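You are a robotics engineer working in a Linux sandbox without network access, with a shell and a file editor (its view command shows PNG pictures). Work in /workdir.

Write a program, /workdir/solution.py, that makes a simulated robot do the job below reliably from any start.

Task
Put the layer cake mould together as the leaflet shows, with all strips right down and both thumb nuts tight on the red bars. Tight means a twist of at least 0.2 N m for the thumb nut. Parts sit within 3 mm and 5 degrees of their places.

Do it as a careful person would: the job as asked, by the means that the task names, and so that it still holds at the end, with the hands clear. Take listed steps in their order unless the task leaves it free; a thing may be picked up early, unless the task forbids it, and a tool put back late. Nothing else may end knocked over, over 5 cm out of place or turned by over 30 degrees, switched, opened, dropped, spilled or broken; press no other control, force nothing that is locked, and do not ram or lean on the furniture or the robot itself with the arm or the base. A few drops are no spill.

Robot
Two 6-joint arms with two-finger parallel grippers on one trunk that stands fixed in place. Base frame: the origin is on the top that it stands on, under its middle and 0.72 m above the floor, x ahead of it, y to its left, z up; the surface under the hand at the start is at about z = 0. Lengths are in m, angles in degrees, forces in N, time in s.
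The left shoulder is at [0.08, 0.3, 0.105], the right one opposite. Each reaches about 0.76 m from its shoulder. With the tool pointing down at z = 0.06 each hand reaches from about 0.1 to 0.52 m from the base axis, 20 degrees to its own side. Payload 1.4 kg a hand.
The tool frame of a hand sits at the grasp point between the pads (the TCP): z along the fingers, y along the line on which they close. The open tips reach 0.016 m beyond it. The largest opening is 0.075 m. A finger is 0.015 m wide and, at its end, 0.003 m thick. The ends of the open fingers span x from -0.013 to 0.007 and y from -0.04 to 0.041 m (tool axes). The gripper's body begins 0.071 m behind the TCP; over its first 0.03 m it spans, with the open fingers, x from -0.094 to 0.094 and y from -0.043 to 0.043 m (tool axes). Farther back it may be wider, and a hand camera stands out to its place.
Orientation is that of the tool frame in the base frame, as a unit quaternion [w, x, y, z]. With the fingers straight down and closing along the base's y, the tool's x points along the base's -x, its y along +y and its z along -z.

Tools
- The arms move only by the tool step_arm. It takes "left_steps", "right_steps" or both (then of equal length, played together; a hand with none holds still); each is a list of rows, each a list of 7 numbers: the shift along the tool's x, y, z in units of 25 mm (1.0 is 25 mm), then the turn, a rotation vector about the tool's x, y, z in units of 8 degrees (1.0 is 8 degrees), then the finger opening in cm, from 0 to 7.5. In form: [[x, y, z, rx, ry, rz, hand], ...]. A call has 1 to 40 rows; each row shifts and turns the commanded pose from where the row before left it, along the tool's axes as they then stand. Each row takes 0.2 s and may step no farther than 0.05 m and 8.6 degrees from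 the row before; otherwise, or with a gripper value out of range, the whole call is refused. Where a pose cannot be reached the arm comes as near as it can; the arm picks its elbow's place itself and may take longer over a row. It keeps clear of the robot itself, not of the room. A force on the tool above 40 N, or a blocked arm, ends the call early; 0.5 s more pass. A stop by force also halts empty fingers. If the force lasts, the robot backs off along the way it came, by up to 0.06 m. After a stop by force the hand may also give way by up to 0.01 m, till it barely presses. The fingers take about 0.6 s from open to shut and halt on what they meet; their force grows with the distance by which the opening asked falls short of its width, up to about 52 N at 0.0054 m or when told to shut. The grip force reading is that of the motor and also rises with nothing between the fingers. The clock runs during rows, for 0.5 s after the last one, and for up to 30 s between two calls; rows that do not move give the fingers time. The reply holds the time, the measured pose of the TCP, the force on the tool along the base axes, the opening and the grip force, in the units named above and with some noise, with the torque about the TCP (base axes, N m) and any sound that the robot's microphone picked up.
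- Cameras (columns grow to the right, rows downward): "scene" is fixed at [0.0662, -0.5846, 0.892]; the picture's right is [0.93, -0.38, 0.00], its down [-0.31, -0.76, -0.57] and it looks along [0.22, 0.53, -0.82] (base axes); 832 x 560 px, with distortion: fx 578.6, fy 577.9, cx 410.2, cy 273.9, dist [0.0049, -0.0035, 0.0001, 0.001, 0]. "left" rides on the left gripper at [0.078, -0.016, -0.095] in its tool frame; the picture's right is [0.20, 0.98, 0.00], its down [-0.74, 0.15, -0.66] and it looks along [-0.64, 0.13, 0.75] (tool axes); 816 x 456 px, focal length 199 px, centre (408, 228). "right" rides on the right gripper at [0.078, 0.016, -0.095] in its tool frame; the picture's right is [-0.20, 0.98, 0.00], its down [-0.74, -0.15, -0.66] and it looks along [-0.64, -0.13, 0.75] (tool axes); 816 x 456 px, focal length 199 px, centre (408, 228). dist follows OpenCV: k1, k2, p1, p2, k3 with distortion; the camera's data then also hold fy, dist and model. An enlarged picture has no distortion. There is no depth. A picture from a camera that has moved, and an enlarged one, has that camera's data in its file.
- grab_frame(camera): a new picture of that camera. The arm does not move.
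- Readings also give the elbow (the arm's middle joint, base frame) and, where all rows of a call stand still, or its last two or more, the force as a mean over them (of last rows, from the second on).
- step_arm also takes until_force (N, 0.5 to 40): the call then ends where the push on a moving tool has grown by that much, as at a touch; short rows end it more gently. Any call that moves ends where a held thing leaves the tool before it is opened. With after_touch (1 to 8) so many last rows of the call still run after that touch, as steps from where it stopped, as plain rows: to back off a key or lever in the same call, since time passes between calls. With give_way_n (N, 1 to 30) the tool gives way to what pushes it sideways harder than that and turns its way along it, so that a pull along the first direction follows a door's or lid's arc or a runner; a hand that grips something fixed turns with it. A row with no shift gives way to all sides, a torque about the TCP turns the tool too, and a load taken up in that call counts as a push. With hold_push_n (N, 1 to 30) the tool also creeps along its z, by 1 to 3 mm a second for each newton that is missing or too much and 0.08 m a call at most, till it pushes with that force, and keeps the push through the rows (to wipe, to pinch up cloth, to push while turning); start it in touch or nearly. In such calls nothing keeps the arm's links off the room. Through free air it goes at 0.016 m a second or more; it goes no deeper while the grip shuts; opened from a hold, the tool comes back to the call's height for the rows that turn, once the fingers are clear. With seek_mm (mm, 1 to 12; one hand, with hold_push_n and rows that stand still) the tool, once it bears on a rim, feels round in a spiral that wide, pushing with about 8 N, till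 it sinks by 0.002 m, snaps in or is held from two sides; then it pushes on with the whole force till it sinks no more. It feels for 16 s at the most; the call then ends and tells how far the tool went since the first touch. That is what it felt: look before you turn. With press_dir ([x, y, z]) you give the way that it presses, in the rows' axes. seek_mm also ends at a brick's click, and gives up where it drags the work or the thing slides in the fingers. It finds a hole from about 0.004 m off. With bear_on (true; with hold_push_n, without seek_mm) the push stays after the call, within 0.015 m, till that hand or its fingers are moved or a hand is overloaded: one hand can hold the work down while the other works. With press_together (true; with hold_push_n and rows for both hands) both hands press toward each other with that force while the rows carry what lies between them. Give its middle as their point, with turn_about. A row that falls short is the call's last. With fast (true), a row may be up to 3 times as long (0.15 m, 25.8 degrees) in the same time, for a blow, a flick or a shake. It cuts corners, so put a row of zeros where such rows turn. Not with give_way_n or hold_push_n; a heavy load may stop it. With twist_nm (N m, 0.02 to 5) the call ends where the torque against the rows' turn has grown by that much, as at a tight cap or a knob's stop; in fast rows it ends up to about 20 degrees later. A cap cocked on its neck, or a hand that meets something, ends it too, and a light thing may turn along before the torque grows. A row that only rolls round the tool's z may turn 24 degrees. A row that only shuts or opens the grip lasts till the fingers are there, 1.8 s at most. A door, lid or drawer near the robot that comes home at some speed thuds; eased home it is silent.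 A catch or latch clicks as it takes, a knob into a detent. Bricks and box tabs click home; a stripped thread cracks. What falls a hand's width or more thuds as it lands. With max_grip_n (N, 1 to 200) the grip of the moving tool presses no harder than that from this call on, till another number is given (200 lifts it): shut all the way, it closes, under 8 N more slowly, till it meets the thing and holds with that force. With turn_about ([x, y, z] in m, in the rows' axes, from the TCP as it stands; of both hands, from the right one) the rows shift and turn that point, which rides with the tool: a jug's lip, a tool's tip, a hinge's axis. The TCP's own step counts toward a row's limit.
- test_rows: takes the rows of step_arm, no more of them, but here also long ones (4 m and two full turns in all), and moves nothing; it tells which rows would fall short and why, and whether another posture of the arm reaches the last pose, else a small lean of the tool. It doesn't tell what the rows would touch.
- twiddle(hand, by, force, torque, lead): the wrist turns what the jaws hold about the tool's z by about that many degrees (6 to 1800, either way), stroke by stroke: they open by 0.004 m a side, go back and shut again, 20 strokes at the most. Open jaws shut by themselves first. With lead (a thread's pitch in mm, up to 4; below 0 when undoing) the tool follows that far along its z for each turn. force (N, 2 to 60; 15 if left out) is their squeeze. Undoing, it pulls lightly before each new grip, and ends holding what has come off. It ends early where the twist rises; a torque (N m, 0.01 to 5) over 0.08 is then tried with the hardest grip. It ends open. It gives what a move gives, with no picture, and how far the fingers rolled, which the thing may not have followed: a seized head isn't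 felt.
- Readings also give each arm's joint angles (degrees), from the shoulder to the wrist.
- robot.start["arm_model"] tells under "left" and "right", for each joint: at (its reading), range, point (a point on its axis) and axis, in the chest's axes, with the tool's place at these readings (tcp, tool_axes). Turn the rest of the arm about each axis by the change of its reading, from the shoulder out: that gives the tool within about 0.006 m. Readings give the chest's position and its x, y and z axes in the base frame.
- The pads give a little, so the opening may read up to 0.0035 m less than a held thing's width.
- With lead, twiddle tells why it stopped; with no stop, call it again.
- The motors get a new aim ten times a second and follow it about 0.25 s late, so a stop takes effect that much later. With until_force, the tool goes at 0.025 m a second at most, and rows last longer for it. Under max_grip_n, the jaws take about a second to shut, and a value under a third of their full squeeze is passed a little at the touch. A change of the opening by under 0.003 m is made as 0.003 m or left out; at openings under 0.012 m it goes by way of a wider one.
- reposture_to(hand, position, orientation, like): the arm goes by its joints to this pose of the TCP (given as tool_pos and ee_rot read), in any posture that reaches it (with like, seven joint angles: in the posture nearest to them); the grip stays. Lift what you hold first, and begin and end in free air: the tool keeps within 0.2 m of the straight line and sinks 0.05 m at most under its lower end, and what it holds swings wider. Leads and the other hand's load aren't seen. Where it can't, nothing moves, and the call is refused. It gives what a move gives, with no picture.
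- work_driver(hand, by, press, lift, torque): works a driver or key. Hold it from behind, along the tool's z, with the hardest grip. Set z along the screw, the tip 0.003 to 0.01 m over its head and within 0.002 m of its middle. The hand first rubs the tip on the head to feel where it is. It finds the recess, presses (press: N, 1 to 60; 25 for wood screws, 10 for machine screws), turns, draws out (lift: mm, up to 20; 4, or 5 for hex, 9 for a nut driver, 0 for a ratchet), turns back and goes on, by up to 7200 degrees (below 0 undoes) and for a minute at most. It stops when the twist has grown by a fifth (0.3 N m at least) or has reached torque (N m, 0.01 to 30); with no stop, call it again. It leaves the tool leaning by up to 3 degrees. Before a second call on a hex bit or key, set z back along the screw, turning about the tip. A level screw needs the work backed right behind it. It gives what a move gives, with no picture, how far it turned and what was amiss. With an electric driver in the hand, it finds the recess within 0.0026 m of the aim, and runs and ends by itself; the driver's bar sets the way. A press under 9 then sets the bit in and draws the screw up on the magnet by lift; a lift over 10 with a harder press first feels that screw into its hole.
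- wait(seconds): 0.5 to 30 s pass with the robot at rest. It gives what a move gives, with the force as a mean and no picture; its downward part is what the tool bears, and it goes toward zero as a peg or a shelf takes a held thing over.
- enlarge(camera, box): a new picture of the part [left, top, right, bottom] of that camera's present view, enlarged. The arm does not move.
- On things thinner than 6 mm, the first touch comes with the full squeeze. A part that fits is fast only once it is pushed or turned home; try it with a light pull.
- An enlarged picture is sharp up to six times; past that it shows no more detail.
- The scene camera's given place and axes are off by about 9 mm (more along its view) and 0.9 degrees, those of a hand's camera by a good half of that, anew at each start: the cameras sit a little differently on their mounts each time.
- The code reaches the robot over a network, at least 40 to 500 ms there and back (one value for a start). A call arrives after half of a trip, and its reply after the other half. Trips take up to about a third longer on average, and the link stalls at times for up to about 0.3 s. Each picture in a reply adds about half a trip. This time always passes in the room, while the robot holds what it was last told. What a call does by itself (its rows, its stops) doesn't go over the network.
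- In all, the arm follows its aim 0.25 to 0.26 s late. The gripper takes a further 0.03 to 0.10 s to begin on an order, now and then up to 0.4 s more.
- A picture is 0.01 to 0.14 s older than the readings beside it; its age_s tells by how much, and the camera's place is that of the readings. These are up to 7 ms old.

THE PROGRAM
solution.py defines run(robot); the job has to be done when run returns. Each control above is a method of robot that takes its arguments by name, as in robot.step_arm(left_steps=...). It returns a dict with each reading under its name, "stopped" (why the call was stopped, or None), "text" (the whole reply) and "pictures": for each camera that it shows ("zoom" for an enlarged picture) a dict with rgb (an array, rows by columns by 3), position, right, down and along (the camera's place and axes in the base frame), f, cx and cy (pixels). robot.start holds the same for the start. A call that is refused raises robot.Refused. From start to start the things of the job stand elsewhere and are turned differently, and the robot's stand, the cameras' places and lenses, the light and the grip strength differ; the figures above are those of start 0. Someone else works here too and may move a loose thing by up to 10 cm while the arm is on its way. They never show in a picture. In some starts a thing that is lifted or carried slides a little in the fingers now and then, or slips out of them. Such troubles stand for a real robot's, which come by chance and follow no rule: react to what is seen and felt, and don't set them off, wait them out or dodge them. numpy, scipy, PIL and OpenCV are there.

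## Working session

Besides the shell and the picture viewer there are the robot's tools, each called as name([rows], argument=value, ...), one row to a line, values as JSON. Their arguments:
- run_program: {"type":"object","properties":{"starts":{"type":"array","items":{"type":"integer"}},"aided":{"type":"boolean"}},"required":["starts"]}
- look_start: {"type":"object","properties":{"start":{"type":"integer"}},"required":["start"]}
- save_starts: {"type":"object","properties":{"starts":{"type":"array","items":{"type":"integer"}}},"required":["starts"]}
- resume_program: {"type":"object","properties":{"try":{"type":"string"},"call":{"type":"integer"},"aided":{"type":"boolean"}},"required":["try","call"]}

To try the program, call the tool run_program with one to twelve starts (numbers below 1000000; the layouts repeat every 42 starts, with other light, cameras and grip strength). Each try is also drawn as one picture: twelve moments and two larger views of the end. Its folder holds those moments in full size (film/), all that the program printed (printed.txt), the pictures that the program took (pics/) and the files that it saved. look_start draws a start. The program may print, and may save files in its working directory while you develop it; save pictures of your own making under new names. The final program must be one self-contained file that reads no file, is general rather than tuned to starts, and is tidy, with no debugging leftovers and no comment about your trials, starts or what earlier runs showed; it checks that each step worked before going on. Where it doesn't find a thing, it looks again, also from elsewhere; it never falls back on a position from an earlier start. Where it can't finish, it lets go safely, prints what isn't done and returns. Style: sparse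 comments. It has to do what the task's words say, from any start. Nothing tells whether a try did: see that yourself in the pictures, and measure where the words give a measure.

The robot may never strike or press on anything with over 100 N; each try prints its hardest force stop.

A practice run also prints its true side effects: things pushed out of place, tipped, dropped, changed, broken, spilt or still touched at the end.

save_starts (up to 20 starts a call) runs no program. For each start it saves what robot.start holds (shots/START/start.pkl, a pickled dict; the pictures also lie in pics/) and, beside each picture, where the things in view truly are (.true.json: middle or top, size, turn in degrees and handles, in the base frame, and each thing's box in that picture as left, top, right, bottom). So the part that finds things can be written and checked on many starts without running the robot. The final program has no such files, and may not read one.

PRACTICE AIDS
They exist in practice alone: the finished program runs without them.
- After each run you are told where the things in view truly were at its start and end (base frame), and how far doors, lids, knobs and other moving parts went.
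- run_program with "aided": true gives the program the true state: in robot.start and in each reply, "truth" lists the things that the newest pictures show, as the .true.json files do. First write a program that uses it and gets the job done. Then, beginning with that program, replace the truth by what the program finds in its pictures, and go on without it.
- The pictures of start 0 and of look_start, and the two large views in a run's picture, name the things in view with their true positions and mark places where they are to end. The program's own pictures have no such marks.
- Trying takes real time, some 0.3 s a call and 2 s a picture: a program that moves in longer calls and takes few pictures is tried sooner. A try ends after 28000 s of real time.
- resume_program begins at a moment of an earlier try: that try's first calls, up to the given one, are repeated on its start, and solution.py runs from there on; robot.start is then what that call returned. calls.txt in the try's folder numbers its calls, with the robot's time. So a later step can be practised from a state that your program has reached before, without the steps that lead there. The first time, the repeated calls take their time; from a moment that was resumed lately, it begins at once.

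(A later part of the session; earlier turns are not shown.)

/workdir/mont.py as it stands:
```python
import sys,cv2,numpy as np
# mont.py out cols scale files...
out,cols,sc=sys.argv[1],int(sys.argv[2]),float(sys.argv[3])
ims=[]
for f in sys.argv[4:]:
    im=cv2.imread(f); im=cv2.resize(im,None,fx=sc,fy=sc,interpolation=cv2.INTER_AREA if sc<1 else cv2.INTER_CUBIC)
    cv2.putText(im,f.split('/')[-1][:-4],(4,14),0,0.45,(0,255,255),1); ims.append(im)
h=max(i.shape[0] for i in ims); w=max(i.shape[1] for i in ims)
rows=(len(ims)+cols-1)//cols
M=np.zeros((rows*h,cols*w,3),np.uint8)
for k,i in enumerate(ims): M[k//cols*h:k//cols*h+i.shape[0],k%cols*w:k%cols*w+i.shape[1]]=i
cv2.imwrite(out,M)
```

run_program(starts=[88,89,90,91,92,93,94,95,96,97,98,113])

```text
start 88: the program ran to its end; ended at 1048 s after 598 calls; force stops 0; side effects: none; picture: runs/055_start88/film.png
truly, at the start (base frame, m): mould base plate middle [0.242, -0.046, 0.039], turned 10.0 degrees; long mould strip middle [0.243, 0.264, 0.031], turned -84.0 degrees; long mould strip middle [0.283, 0.268, 0.031], turned -84.0 degrees; long mould strip middle [0.322, 0.272, 0.031], turned -84.0 degrees; long mould strip middle [0.362, 0.276, 0.031], turned -84.0 degrees; cross mould strip middle [0.237, -0.35, 0.029], turned -78.0 degrees; cross mould strip middle [0.276, -0.341, 0.029], turned -78.0 degrees; cross mould strip middle [0.315, -0.333, 0.029], turned -78.0 degrees; clamp bar middle [0.394, -0.304, 0.008], turned -91.0 degrees; clamp bar middle [0.456, -0.298, 0.008], turned 72.0 degrees; thumb nut middle [0.5, 0.038, 0.008], turned -10.0 degrees; thumb nut middle [0.434, 0.266, 0.008], turned -130.0 degrees; long strip holder middle [0.302, 0.27, 0.011], turned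 -84.0 degrees; cross strip holder middle [0.276, -0.341, 0.011], turned -78.0 degrees; sieve middle [0.67, -0.49, 0.046], turned -100.0 degrees; leaflet middle [0.664, -0.055, 0.133], turned -93.0 degrees
truly, at the end (base frame, m): mould base plate middle [0.242, -0.046, 0.039], turned 10.0 degrees; long mould strip middle [0.237, -0.025, 0.031], turned 10.0 degrees; long mould strip middle [0.246, -0.069, 0.031], turned 10.0 degrees; long mould strip middle [0.254, -0.113, 0.031], turned -170.0 degrees; long mould strip middle [0.229, 0.02, 0.031], turned 10.0 degrees; cross mould strip middle [0.296, -0.037, 0.033], turned 100.0 degrees; cross mould strip middle [0.242, -0.047, 0.033], turned 101.0 degrees; cross mould strip middle [0.187, -0.057, 0.033], turned 100.0 degrees; clamp bar middle [0.155, -0.062, 0.055], turned 100.0 degrees; clamp bar middle [0.329, -0.031, 0.055], turned -80.0 degrees; thumb nut middle [0.328, -0.03, 0.071], turned 169.0 degrees; thumb nut middle [0.155, -0.062, 0.071], turned -124.0 degrees; cross strip holder middle [0.276, -0.342, 0.011], turned -78.0 degrees; long strip holder middle [0.302, 0.27, 0.011], turned -84.0 degrees
Once more: the clamp bar is not where it was

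start 89: the program ran to its end; ended at 1181 s after 592 calls; force stops 0; side effects: none; picture: runs/055_start89/film.png
truly, at the start (base frame, m): mould base plate middle [0.181, 0.094, 0.039], turned -177.0 degrees; long mould strip middle [0.254, 0.387, 0.031], turned -117.0 degrees; long mould strip middle [0.289, 0.369, 0.031], turned -117.0 degrees; long mould strip middle [0.325, 0.351, 0.031], turned -117.0 degrees; long mould strip middle [0.361, 0.333, 0.031], turned -117.0 degrees; cross mould strip middle [0.148, -0.14, 0.029], turned -75.0 degrees; cross mould strip middle [0.187, -0.13, 0.029], turned -75.0 degrees; cross mould strip middle [0.225, -0.119, 0.029], turned -75.0 degrees; clamp bar middle [0.402, -0.262, 0.008], turned 75.0 degrees; clamp bar middle [0.447, -0.102, 0.008], turned 13.0 degrees; thumb nut middle [0.414, 0.032, 0.008], turned -125.0 degrees; thumb nut middle [0.502, 0.325, 0.008], turned 27.0 degrees; long strip holder middle [0.307, 0.36, 0.011], turned -117.0 degrees; cross strip holder middle [0.187, -0.13, 0.011], turned -75.0 degrees; sieve middle [0.67, -0.39, 0.046], turned -100.0 degrees; leaflet middle [0.682, 0.039, 0.133], turned -87.0 degrees
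truly, at the end (base frame, m): mould base plate middle [0.181, 0.094, 0.039], turned -177.0 degrees; long mould strip middle [0.182, 0.071, 0.031], turned -177.0 degrees; long mould strip middle [0.185, 0.026, 0.031], turned -177.0 degrees; long mould strip middle [0.176, 0.161, 0.031], turned -176.0 degrees; long mould strip middle [0.179, 0.116, 0.031], turned -177.0 degrees; cross mould strip middle [0.181, 0.094, 0.033], turned -86.0 degrees; cross mould strip middle [0.126, 0.09, 0.033], turned -86.0 degrees; cross mould strip middle [0.236, 0.097, 0.033], turned -86.0 degrees; clamp bar middle [0.269, 0.098, 0.055], turned 93.0 degrees; clamp bar middle [0.093, 0.089, 0.055], turned 94.0 degrees; thumb nut middle [0.269, 0.099, 0.071], turned -96.0 degrees; thumb nut middle [0.093, 0.089, 0.071], turned -105.0 degrees; long strip holder middle [0.307, 0.36, 0.011], turned -117.0 degrees; cross strip holder middle [0.187, -0.13, 0.011], turned -75.0 degrees

start 90: the program ran to its end; ended at 1131 s after 614 calls; force stops 0; side effects: none; picture: runs/055_start90/film.png
truly, at the start (base frame, m): mould base plate middle [0.303, -0.107, 0.039], turned 158.0 degrees; long mould strip middle [0.261, 0.179, 0.031], turned -87.0 degrees; long mould strip middle [0.3, 0.182, 0.031], turned -87.0 degrees; long mould strip middle [0.34, 0.184, 0.031], turned -87.0 degrees; long mould strip middle [0.38, 0.186, 0.031], turned -87.0 degrees; cross mould strip middle [0.24, -0.354, 0.029], turned -111.0 degrees; cross mould strip middle [0.278, -0.369, 0.029], turned -111.0 degrees; cross mould strip middle [0.315, -0.383, 0.029], turned -111.0 degrees; clamp bar middle [0.404, -0.37, 0.008], turned -93.0 degrees; clamp bar middle [0.471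, -0.365, 0.008], turned -101.0 degrees; thumb nut middle [0.487, -0.088, 0.008], turned -81.0 degrees; thumb nut middle [0.522, 0.064, 0.008], turned -166.0 degrees; long strip holder middle [0.32, 0.183, 0.011], turned -87.0 degrees; cross strip holder middle [0.278, -0.369, 0.011], turned -111.0 degrees; sieve middle [0.67, -0.54, 0.046], turned -100.0 degrees; leaflet middle [0.663, 0.01, 0.133], turned -91.0 degrees
truly, at the end (base frame, m): mould base plate middle [0.303, -0.107, 0.039], turned 158.0 degrees; long mould strip middle [0.277, -0.169, 0.031], turned 158.0 degrees; long mould strip middle [0.294, -0.128, 0.031], turned -22.0 degrees; long mould strip middle [0.311, -0.086, 0.031], turned -22.0 degrees; long mould strip middle [0.328, -0.044, 0.031], turned -22.0 degrees; cross mould strip middle [0.354, -0.127, 0.033], turned -112.0 degrees; cross mould strip middle [0.251, -0.086, 0.033], turned -112.0 degrees; cross mould strip middle [0.303, -0.107, 0.033], turned 68.0 degrees; clamp bar middle [0.221, -0.074, 0.055], turned 68.0 degrees; clamp bar middle [0.384, -0.14, 0.055], turned -112.0 degrees; thumb nut middle [0.384, -0.14, 0.071], turned 102.0 degrees; thumb nut middle [0.221, -0.074, 0.071], turned -16.0 degrees; cross strip holder middle [0.277, -0.369, 0.011], turned -111.0 degrees; long strip holder middle [0.32, 0.183, 0.011], turned -87.0 degrees
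Once more: the clamp bar is not where it was

start 91: the program ran to its end; ended at 1050 s after 564 calls; force stops 0; side effects: none; picture: runs/055_start91/film.png
truly, at the start (base frame, m): mould base plate middle [0.361, -0.202, 0.039], turned -175.0 degrees; long mould strip middle [0.126, 0.09, 0.031], turned -94.0 degrees; long mould strip middle [0.166, 0.087, 0.031], turned -94.0 degrees; long mould strip middle [0.206, 0.085, 0.031], turned -94.0 degrees; long mould strip middle [0.246, 0.082, 0.031], turned -94.0 degrees; cross mould strip middle [0.245, -0.441, 0.029], turned -102.0 degrees; cross mould strip middle [0.284, -0.449, 0.029], turned -102.0 degrees; cross mould strip middle [0.323, -0.457, 0.029], turned -102.0 degrees; clamp bar middle [0.397, -0.441, 0.008], turned -91.0 degrees; clamp bar middle [0.46, -0.43, 0.008], turned -81.0 degrees; thumb nut middle [0.476, -0.05, 0.008], turned 27.0 degrees; thumb nut middle [0.45, 0.059, 0.008], turned 169.0 degrees; cross strip holder middle [0.284, -0.449, 0.011], turned -102.0 degrees; leaflet middle [0.635, -0.138, 0.133], turned -85.0 degrees; long strip holder middle [0.186, 0.086, 0.011], turned -94.0 degrees; sieve middle [0.67, -0.59, 0.046], turned -100.0 degrees
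truly, at the end (base frame, m): mould base plate middle [0.361, -0.202, 0.039], turned -175.0 degrees; long mould strip middle [0.358, -0.179, 0.031], turned -175.0 degrees; long mould strip middle [0.355, -0.135, 0.031], turned -175.0 degrees; long mould strip middle [0.366, -0.269, 0.031], turned -175.0 degrees; long mould strip middle [0.363, -0.224, 0.031], turned -175.0 degrees; cross mould strip middle [0.415, -0.197, 0.033], turned 95.0 degrees; cross mould strip middle [0.36, -0.201, 0.033], turned 95.0 degrees; cross mould strip middle [0.305, -0.206, 0.033], turned 95.0 degrees; clamp bar middle [0.448, -0.194, 0.055], turned -86.0 degrees; clamp bar middle [0.272, -0.209, 0.055], turned 95.0 degrees; thumb nut middle [0.273, -0.21, 0.071], turned -29.0 degrees; thumb nut middle [0.448, -0.194, 0.071], turned -163.0 degrees; cross strip holder middle [0.284, -0.449, 0.011], turned -102.0 degrees; long strip holder middle [0.186, 0.086, 0.011], turned -94.0 degrees

start 92: the program ran to its end; ended at 1005 s after 572 calls; force stops 0; side effects: none; picture: runs/055_start92/film.png
truly, at the start (base frame, m): mould base plate middle [0.22, -0.045, 0.039], turned 123.0 degrees; long mould strip middle [0.221, 0.238, 0.031], turned -94.0 degrees; long mould strip middle [0.261, 0.236, 0.031], turned -94.0 degrees; long mould strip middle [0.301, 0.233, 0.031], turned -94.0 degrees; long mould strip middle [0.341, 0.231, 0.031], turned -94.0 degrees; cross mould strip middle [0.175, -0.341, 0.029], turned -77.0 degrees; cross mould strip middle [0.214, -0.332, 0.029], turned -77.0 degrees; cross mould strip middle [0.253, -0.324, 0.029], turned -77.0 degrees; clamp bar middle [0.407, -0.329, 0.008], turned 90.0 degrees; clamp bar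 middle [0.497, -0.202, 0.008], turned 89.0 degrees; thumb nut middle [0.471, -0.054, 0.008], turned -18.0 degrees; thumb nut middle [0.523, 0.085, 0.008], turned 67.0 degrees; long strip holder middle [0.281, 0.235, 0.011], turned -94.0 degrees; cross strip holder middle [0.214, -0.332, 0.011], turned -77.0 degrees; sieve middle [0.67, -0.49, 0.046], turned -100.0 degrees; leaflet middle [0.682, -0.011, 0.133], turned -88.0 degrees
truly, at the end (base frame, m): mould base plate middle [0.22, -0.045, 0.039], turned 123.0 degrees; long mould strip middle [0.239, -0.033, 0.031], turned -57.0 degrees; long mould strip middle [0.163, -0.082, 0.031], turned -57.0 degrees; long mould strip middle [0.201, -0.058, 0.031], turned 123.0 degrees; long mould strip middle [0.276, -0.008, 0.031], turned 123.0 degrees; cross mould strip middle [0.25, -0.091, 0.033], turned 34.0 degrees; cross mould strip middle [0.22, -0.045, 0.033], turned 34.0 degrees; cross mould strip middle [0.189, 0.0, 0.033], turned 33.0 degrees; clamp bar middle [0.171, 0.027, 0.055], turned -147.0 degrees; clamp bar middle [0.269, -0.119, 0.055], turned -147.0 degrees; thumb nut middle [0.269, -0.119, 0.071], turned 84.0 degrees; thumb nut middle [0.172, 0.028, 0.071], turned 87.0 degrees; cross strip holder middle [0.214, -0.332, 0.011], turned -77.0 degrees; long strip holder middle [0.281, 0.235, 0.011], turned -94.0 degrees

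start 93: the program ran to its end; ended at 1172 s after 601 calls; force stops 0; side effects: none; picture: runs/055_start93/film.png
truly, at the start (base frame, m): mould base plate middle [0.372, -0.06, 0.039], turned -113.0 degrees; long mould strip middle [0.277, 0.243, 0.031], turned -60.0 degrees; long mould strip middle [0.311, 0.263, 0.031], turned -60.0 degrees; long mould strip middle [0.346, 0.283, 0.031], turned -60.0 degrees; long mould strip middle [0.38, 0.303, 0.031], turned -60.0 degrees; cross mould strip middle [0.224, -0.317, 0.029], turned -100.0 degrees; cross mould strip middle [0.263, -0.324, 0.029], turned -100.0 degrees; cross mould strip middle [0.302, -0.33, 0.029], turned -100.0 degrees; clamp bar middle [0.362, -0.379, 0.008], turned -90.0 degrees; clamp bar middle [0.453, -0.3, 0.008], turned -95.0 degrees; thumb nut middle [0.505, 0.165, 0.008], turned -45.0 degrees; long strip holder middle [0.328, 0.273, 0.011], turned -60.0 degrees; cross strip holder middle [0.263, -0.324, 0.011], turned -100.0 degrees; sieve middle [0.67, -0.49, 0.046], turned -100.0 degrees; leaflet middle [0.662, -0.053, 0.133], turned -91.0 degrees
truly, at the end (base frame, m): mould base plate middle [0.372, -0.059, 0.039], turned -113.0 degrees; long mould strip middle [0.31, -0.032, 0.031], turned -113.0 degrees; long mould strip middle [0.434, -0.086, 0.031], turned 67.0 degrees; long mould strip middle [0.393, -0.068, 0.031], turned 67.0 degrees; long mould strip middle [0.352, -0.05, 0.031], turned -113.0 degrees; cross mould strip middle [0.35, -0.11, 0.033], turned 157.0 degrees; cross mould strip middle [0.372, -0.059, 0.033], turned -23.0 degrees; cross mould strip middle [0.394, -0.008, 0.033], turned 157.0 degrees; clamp bar middle [0.338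, -0.14, 0.055], turned -24.0 degrees; clamp bar middle [0.407, 0.021, 0.055], turned 156.0 degrees; thumb nut middle [0.407, 0.022, 0.071], turned -139.0 degrees; thumb nut middle [0.337, -0.14, 0.071], turned -120.0 degrees; cross strip holder middle [0.263, -0.324, 0.011], turned -100.0 degrees; long strip holder middle [0.328, 0.273, 0.011], turned -60.0 degrees

start 94: the program ran to its end; ended at 1088 s after 570 calls; force stops 0; side effects: none; picture: runs/055_start94/film.png
truly, at the start (base frame, m): mould base plate middle [0.323, 0.175, 0.039], turned -79.0 degrees; long mould strip middle [0.206, 0.46, 0.031], turned -93.0 degrees; long mould strip middle [0.246, 0.458, 0.031], turned -93.0 degrees; long mould strip middle [0.286, 0.456, 0.031], turned -93.0 degrees; long mould strip middle [0.326, 0.454, 0.031], turned -93.0 degrees; cross mould strip middle [0.109, -0.082, 0.029], turned -108.0 degrees; cross mould strip middle [0.147, -0.095, 0.029], turned -108.0 degrees; cross mould strip middle [0.185, -0.107, 0.029], turned -108.0 degrees; clamp bar middle [0.376, -0.081, 0.008], turned 96.0 degrees; clamp bar middle [0.475, -0.125, 0.008], turned -100.0 degrees; thumb nut middle [0.493, 0.242, 0.008], turned 76.0 degrees; thumb nut middle [0.525, 0.326, 0.008], turned -67.0 degrees; long strip holder middle [0.266, 0.457, 0.011], turned -93.0 degrees; sieve middle [0.67, -0.29, 0.046], turned -100.0 degrees; cross strip holder middle [0.147, -0.095, 0.011], turned -108.0 degrees
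truly, at the end (base frame, m): mould base plate middle [0.323, 0.176, 0.039], turned -80.0 degrees; long mould strip middle [0.301, 0.172, 0.031], turned 100.0 degrees; long mould strip middle [0.389, 0.189, 0.031], turned 101.0 degrees; long mould strip middle [0.345, 0.181, 0.031], turned 101.0 degrees; long mould strip middle [0.257, 0.164, 0.031], turned 100.0 degrees; cross mould strip middle [0.323, 0.177, 0.033], turned 11.0 degrees; cross mould strip middle [0.333, 0.122, 0.033], turned 11.0 degrees; cross mould strip middle [0.313, 0.23, 0.033], turned 11.0 degrees; clamp bar middle [0.307, 0.263, 0.055], turned -169.0 degrees; clamp bar middle [0.339, 0.09, 0.055], turned -169.0 degrees; thumb nut middle [0.307, 0.263, 0.071], turned 129.0 degrees; thumb nut middle [0.339, 0.089, 0.071], turned -165.0 degrees; long strip holder middle [0.266, 0.457, 0.011], turned -93.0 degrees; cross strip holder middle [0.147, -0.095, 0.011], turned -108.0 degrees

start 95: the program ran to its end; ended at 1130 s after 567 calls; force stops 0; side effects: none; picture: runs/055_start95/film.png
truly, at the start (base frame, m): mould base plate middle [0.29, 0.142, 0.039], turned 12.0 degrees; long mould strip middle [0.202, 0.422, 0.031], turned -60.0 degrees; long mould strip middle [0.237, 0.442, 0.031], turned -60.0 degrees; long mould strip middle [0.272, 0.462, 0.031], turned -60.0 degrees; long mould strip middle [0.306, 0.482, 0.031], turned -60.0 degrees; cross mould strip middle [0.138, -0.083, 0.029], turned -119.0 degrees; cross mould strip middle [0.173, -0.103, 0.029], turned -119.0 degrees; cross mould strip middle [0.208, -0.122, 0.029], turned -119.0 degrees; clamp bar middle [0.378, -0.078, 0.008], turned -115.0 degrees; clamp bar middle [0.491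, -0.014, 0.008], turned -78.0 degrees; thumb nut middle [0.478, 0.297, 0.008], turned 55.0 degrees; thumb nut middle [0.447, 0.401, 0.008], turned 142.0 degrees; long strip holder middle [0.254, 0.452, 0.011], turned -60.0 degrees; sieve middle [0.67, -0.29, 0.046], turned -100.0 degrees; cross strip holder middle [0.173, -0.103, 0.011], turned -119.0 degrees
truly, at the end (base frame, m): mould base plate middle [0.29, 0.142, 0.039], turned 12.0 degrees; long mould strip middle [0.275, 0.207, 0.031], turned -168.0 degrees; long mould strip middle [0.305, 0.075, 0.031], turned -168.0 degrees; long mould strip middle [0.295, 0.119, 0.031], turned 12.0 degrees; long mould strip middle [0.285, 0.163, 0.031], turned 12.0 degrees; cross mould strip middle [0.344, 0.153, 0.033], turned -78.0 degrees; cross mould strip middle [0.236, 0.129, 0.033], turned -77.0 degrees; cross mould strip middle [0.289, 0.141, 0.033], turned -77.0 degrees; clamp bar middle [0.205, 0.122, 0.055], turned -77.0 degrees; clamp bar middle [0.376, 0.16, 0.055], turned -77.0 degrees; thumb nut middle [0.376, 0.161, 0.071], turned 48.0 degrees; thumb nut middle [0.204, 0.123, 0.071], turned -98.0 degrees; long strip holder middle [0.254, 0.452, 0.011], turned -60.0 degrees; cross strip holder middle [0.172, -0.102, 0.011], turned -119.0 degrees
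Once more: the left arm was held up
Once more: the left arm was held up

start 96: the program ran to its end; ended at 1140 s after 640 calls; force stops 0; side effects: none; picture: runs/055_start96/film.png
truly, at the start (base frame, m): mould base plate middle [0.406, 0.06, 0.039], turned -6.0 degrees; long mould strip middle [0.22, 0.319, 0.031], turned -90.0 degrees; long mould strip middle [0.26, 0.32, 0.031], turned -90.0 degrees; long mould strip middle [0.3, 0.32, 0.031], turned -90.0 degrees; long mould strip middle [0.34, 0.32, 0.031], turned -90.0 degrees; cross mould strip middle [0.222, -0.263, 0.029], turned -86.0 degrees; cross mould strip middle [0.262, -0.261, 0.029], turned -86.0 degrees; cross mould strip middle [0.302, -0.258, 0.029], turned -86.0 degrees; clamp bar middle [0.44, -0.177, 0.008], turned -104.0 degrees; clamp bar middle [0.519, -0.231, 0.008], turned 88.0 degrees; thumb nut middle [0.495, 0.264, 0.008], turned -29.0 degrees; thumb nut middle [0.416, 0.238, 0.008], turned -80.0 degrees; long strip holder middle [0.28, 0.32, 0.011], turned -90.0 degrees; cross strip holder middle [0.262, -0.261, 0.011], turned -86.0 degrees; sieve middle [0.67, -0.39, 0.046], turned -100.0 degrees; leaflet middle [0.667, 0.052, 0.133], turned -86.0 degrees
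truly, at the end (base frame, m): mould base plate middle [0.406, 0.06, 0.039], turned -6.0 degrees; long mould strip middle [0.414, 0.127, 0.031], turned 174.0 degrees; long mould strip middle [0.403, 0.038, 0.031], turned 174.0 degrees; long mould strip middle [0.398, -0.007, 0.031], turned 174.0 degrees; long mould strip middle [0.409, 0.082, 0.031], turned 174.0 degrees; cross mould strip middle [0.351, 0.066, 0.033], turned -97.0 degrees; cross mould strip middle [0.406, 0.06, 0.033], turned -97.0 degrees; cross mould strip middle [0.461, 0.054, 0.033], turned -97.0 degrees; clamp bar middle [0.319, 0.069, 0.055], turned -97.0 degrees; clamp bar middle [0.494, 0.05, 0.055], turned 83.0 degrees; thumb nut middle [0.494, 0.05, 0.071], turned -57.0 degrees; thumb nut middle [0.319, 0.07, 0.071], turned -127.0 degrees; long strip holder middle [0.279, 0.32, 0.011], turned -90.0 degrees; cross strip holder middle [0.262, -0.261, 0.011], turned -86.0 degrees

start 97: the program ran to its end; ended at 319 s after 171 calls; force stops 0; side effects: none; picture: runs/055_start97/film.png
truly, at the start (base frame, m): mould base plate middle [0.266, -0.099, 0.039], turned 169.0 degrees; long mould strip middle [0.177, 0.182, 0.031], turned -96.0 degrees; long mould strip middle [0.217, 0.177, 0.031], turned -96.0 degrees; long mould strip middle [0.256, 0.173, 0.031], turned -96.0 degrees; long mould strip middle [0.296, 0.168, 0.031], turned -96.0 degrees; cross mould strip middle [0.19, -0.346, 0.029], turned -108.0 degrees; cross mould strip middle [0.228, -0.359, 0.029], turned -108.0 degrees; cross mould strip middle [0.266, -0.371, 0.029], turned -108.0 degrees; clamp bar middle [0.376, -0.333, 0.008], turned -99.0 degrees; clamp bar middle [0.47, -0.261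, 0.008], turned 99.0 degrees; thumb nut middle [0.492, -0.056, 0.008], turned -62.0 degrees; thumb nut middle [0.473, 0.19, 0.008], turned 10.0 degrees; cross strip holder middle [0.228, -0.359, 0.011], turned -108.0 degrees; long strip holder middle [0.237, 0.175, 0.011], turned -96.0 degrees; leaflet middle [0.644, -0.051, 0.133], turned -92.0 degrees; sieve middle [0.67, -0.54, 0.046], turned -100.0 degrees
truly, at the end (base frame, m): mould base plate middle [0.266, -0.099, 0.039], turned 169.0 degrees; long mould strip middle [0.261, -0.121, 0.031], turned -11.0 degrees; long mould strip middle [0.253, -0.165, 0.031], turned 169.0 degrees; long mould strip middle [0.27, -0.077, 0.031], turned -11.0 degrees; long mould strip middle [0.279, -0.033, 0.031], turned -11.0 degrees; cross mould strip middle [0.19, -0.346, 0.029], turned -108.0 degrees; cross mould strip middle [0.228, -0.359, 0.029], turned -108.0 degrees; cross mould strip middle [0.266, -0.371, 0.029], turned -108.0 degrees; clamp bar middle [0.376, -0.333, 0.008], turned -99.0 degrees; clamp bar middle [0.47, -0.261, 0.008], turned 99.0 degrees; thumb nut middle [0.492, -0.056, 0.008], turned -62.0 degrees; thumb nut middle [0.473, 0.19, 0.008], turned 10.0 degrees; cross strip holder middle [0.228, -0.359, 0.011], turned -108.0 degrees; long strip holder middle [0.237, 0.175, 0.011], turned -96.0 degrees
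Giving up: matmul: Input operand 0 does not have enough dimensions (has 0, gufunc core with signature (n?,k),(k,m?)->(n?,m?) requires 1)
Not done: 3 of the 3 cross strips.
Not done: 2 of the 2 clamp bars.
Not done: 2 of the 2 thumb nuts.

start 98: the program ran to its end; ended at 1060 s after 621 calls; force stops 0; side effects: none; picture: runs/055_start98/film.png
truly, at the start (base frame, m): mould base plate middle [0.399, -0.067, 0.039], turned 174.0 degrees; long mould strip middle [0.196, 0.228, 0.031], turned -94.0 degrees; long mould strip middle [0.236, 0.225, 0.031], turned -94.0 degrees; long mould strip middle [0.275, 0.222, 0.031], turned -94.0 degrees; long mould strip middle [0.315, 0.219, 0.031], turned -94.0 degrees; cross mould strip middle [0.204, -0.349, 0.029], turned -80.0 degrees; cross mould strip middle [0.243, -0.342, 0.029], turned -80.0 degrees; cross mould strip middle [0.282, -0.335, 0.029], turned -80.0 degrees; clamp bar middle [0.38, -0.319, 0.008], turned -104.0 degrees; clamp bar middle [0.475, -0.285, 0.008], turned -83.0 degrees; thumb nut middle [0.405, 0.073, 0.008], turned -81.0 degrees; thumb nut middle [0.505, 0.093, 0.008], turned 65.0 degrees; long strip holder middle [0.255, 0.224, 0.011], turned -94.0 degrees; cross strip holder middle [0.243, -0.342, 0.011], turned -80.0 degrees; sieve middle [0.67, -0.49, 0.046], turned -100.0 degrees; leaflet middle [0.68, -0.066, 0.133], turned -86.0 degrees
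truly, at the end (base frame, m): mould base plate middle [0.399, -0.067, 0.039], turned 173.0 degrees; long mould strip middle [0.39, -0.134, 0.031], turned 173.0 degrees; long mould strip middle [0.406, 0.0, 0.031], turned -7.0 degrees; long mould strip middle [0.395, -0.089, 0.031], turned -7.0 degrees; long mould strip middle [0.401, -0.044, 0.031], turned -7.0 degrees; cross mould strip middle [0.343, -0.061, 0.033], turned 83.0 degrees; cross mould strip middle [0.398, -0.067, 0.033], turned 83.0 degrees; cross mould strip middle [0.452, -0.074, 0.033], turned 83.0 degrees; clamp bar middle [0.485, -0.077, 0.055], turned 83.0 degrees; clamp bar middle [0.312, -0.057, 0.055], turned 83.0 degrees; thumb nut middle [0.486, -0.077, 0.071], turned -132.0 degrees; thumb nut middle [0.311, -0.056, 0.071], turned -8.0 degrees; cross strip holder middle [0.243, -0.342, 0.011], turned -80.0 degrees; long strip holder middle [0.255, 0.224, 0.011], turned -94.0 degrees

start 113: the program ran to its end; ended at 976 s after 572 calls; force stops 0; side effects: none; picture: runs/055_start113/film.png
truly, at the start (base frame, m): mould base plate middle [0.358, -0.092, 0.039], turned 75.0 degrees; long mould strip middle [0.236, 0.226, 0.031], turned -89.0 degrees; long mould strip middle [0.276, 0.227, 0.031], turned -89.0 degrees; long mould strip middle [0.316, 0.227, 0.031], turned -89.0 degrees; long mould strip middle [0.356, 0.228, 0.031], turned -89.0 degrees; cross mould strip middle [0.215, -0.374, 0.029], turned -96.0 degrees; cross mould strip middle [0.255, -0.378, 0.029], turned -96.0 degrees; cross mould strip middle [0.295, -0.382, 0.029], turned -96.0 degrees; clamp bar middle [0.394, -0.379, 0.008], turned -94.0 degrees; clamp bar middle [0.453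, -0.4, 0.008], turned -89.0 degrees; thumb nut middle [0.535, -0.106, 0.008], turned -121.0 degrees; thumb nut middle [0.536, -0.031, 0.008], turned -98.0 degrees; long strip holder middle [0.296, 0.227, 0.011], turned -89.0 degrees; cross strip holder middle [0.255, -0.378, 0.011], turned -96.0 degrees; leaflet middle [0.682, -0.093, 0.133], turned -87.0 degrees; sieve middle [0.67, -0.54, 0.046], turned -100.0 degrees
truly, at the end (base frame, m): mould base plate middle [0.358, -0.092, 0.039], turned 75.0 degrees; long mould strip middle [0.422, -0.11, 0.031], turned -105.0 degrees; long mould strip middle [0.379, -0.098, 0.031], turned -105.0 degrees; long mould strip middle [0.336, -0.086, 0.031], turned -105.0 degrees; long mould strip middle [0.292, -0.074, 0.031], turned -105.0 degrees; cross mould strip middle [0.372, -0.039, 0.033], turned -15.0 degrees; cross mould strip middle [0.343, -0.145, 0.033], turned -15.0 degrees; cross mould strip middle [0.357, -0.092, 0.033], turned -15.0 degrees; clamp bar middle [0.334, -0.177, 0.055], turned -15.0 degrees; clamp bar middle [0.38, -0.007, 0.055], turned -15.0 degrees; thumb nut middle [0.334, -0.177, 0.071], turned 86.0 degrees; thumb nut middle [0.381, -0.007, 0.071], turned -139.0 degrees; cross strip holder middle [0.255, -0.378, 0.011], turned -96.0 degrees; long strip holder middle [0.296, 0.227, 0.011], turned -89.0 degrees
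```

```bash
cd /workdir; tail -32 runs/055_start97/calls.txt | awk '{printf "%s:%s:%s ",$1,$2,$4}'; echo; ls runs/055_start97/pics/*.png | sed 's/.*\///' | tr '\n' ' '; cd runs/055_start97/pics; python /workdir/mont.py /workdir/tmp/m.jpg 3 0.7 $(ls *scene.png | tail -2) $(ls *.png | tail -4)
```

```text
140:268.1:grab_frame 141:270.6:step_arm 142:270.8:grab_frame 143:273.0:step_arm 144:274.4:step_arm 145:276.4:step_arm 146:278.7:step_arm 147:280.3:reposture_to 148:281.4:step_arm 149:283.9:reposture_to 150:285.1:step_arm 151:285.4:grab_frame 152:286.0:grab_frame 153:286.7:enlarge 154:290.3:step_arm 155:290.5:grab_frame 156:291.2:enlarge 157:297.5:step_arm 158:299.3:step_arm 159:299.6:grab_frame 160:300.3:enlarge 161:305.7:step_arm 162:307.0:step_arm 163:309.1:step_arm 164:309.4:grab_frame 165:310.0:enlarge 166:312.3:step_arm 167:314.2:reposture_to 168:315.4:step_arm 169:317.0:reposture_to 170:318.2:step_arm 171:318.4:grab_frame 
000_left.png 000_right.png 000_scene.png 008_scene.png 009_left.png 010_zoom.png 016_left.png 020_left.png 024_left.png 028_left.png 029_right.png 030_zoom.png 037_right.png 041_right.png 045_right.png 049_right.png 053_right.png 055_right.png 067_left.png 068_right.png 069_zoom.png 074_right.png 075_zoom.png 080_right.png 081_zoom.png 086_right.png 087_zoom.png 094_left.png 097_left.png 107_right.png 108_left.png 109_zoom.png 113_left.png 114_zoom.png 118_left.png 119_zoom.png 124_left.png 125_zoom.png 132_left.png 134_left.png 144_right.png 145_left.png 147_zoom.png 152_left.png 153_zoom.png 156_left.png 157_zoom.png 162_left.png 163_zoom.png 170_left.png 172_left.png 182_right.png 183_left.png 184_zoom.png 186_left.png 187_zoom.png 191_left.png 192_zoom.png 196_left.png 197_zoom.png 204_scene.png 
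```

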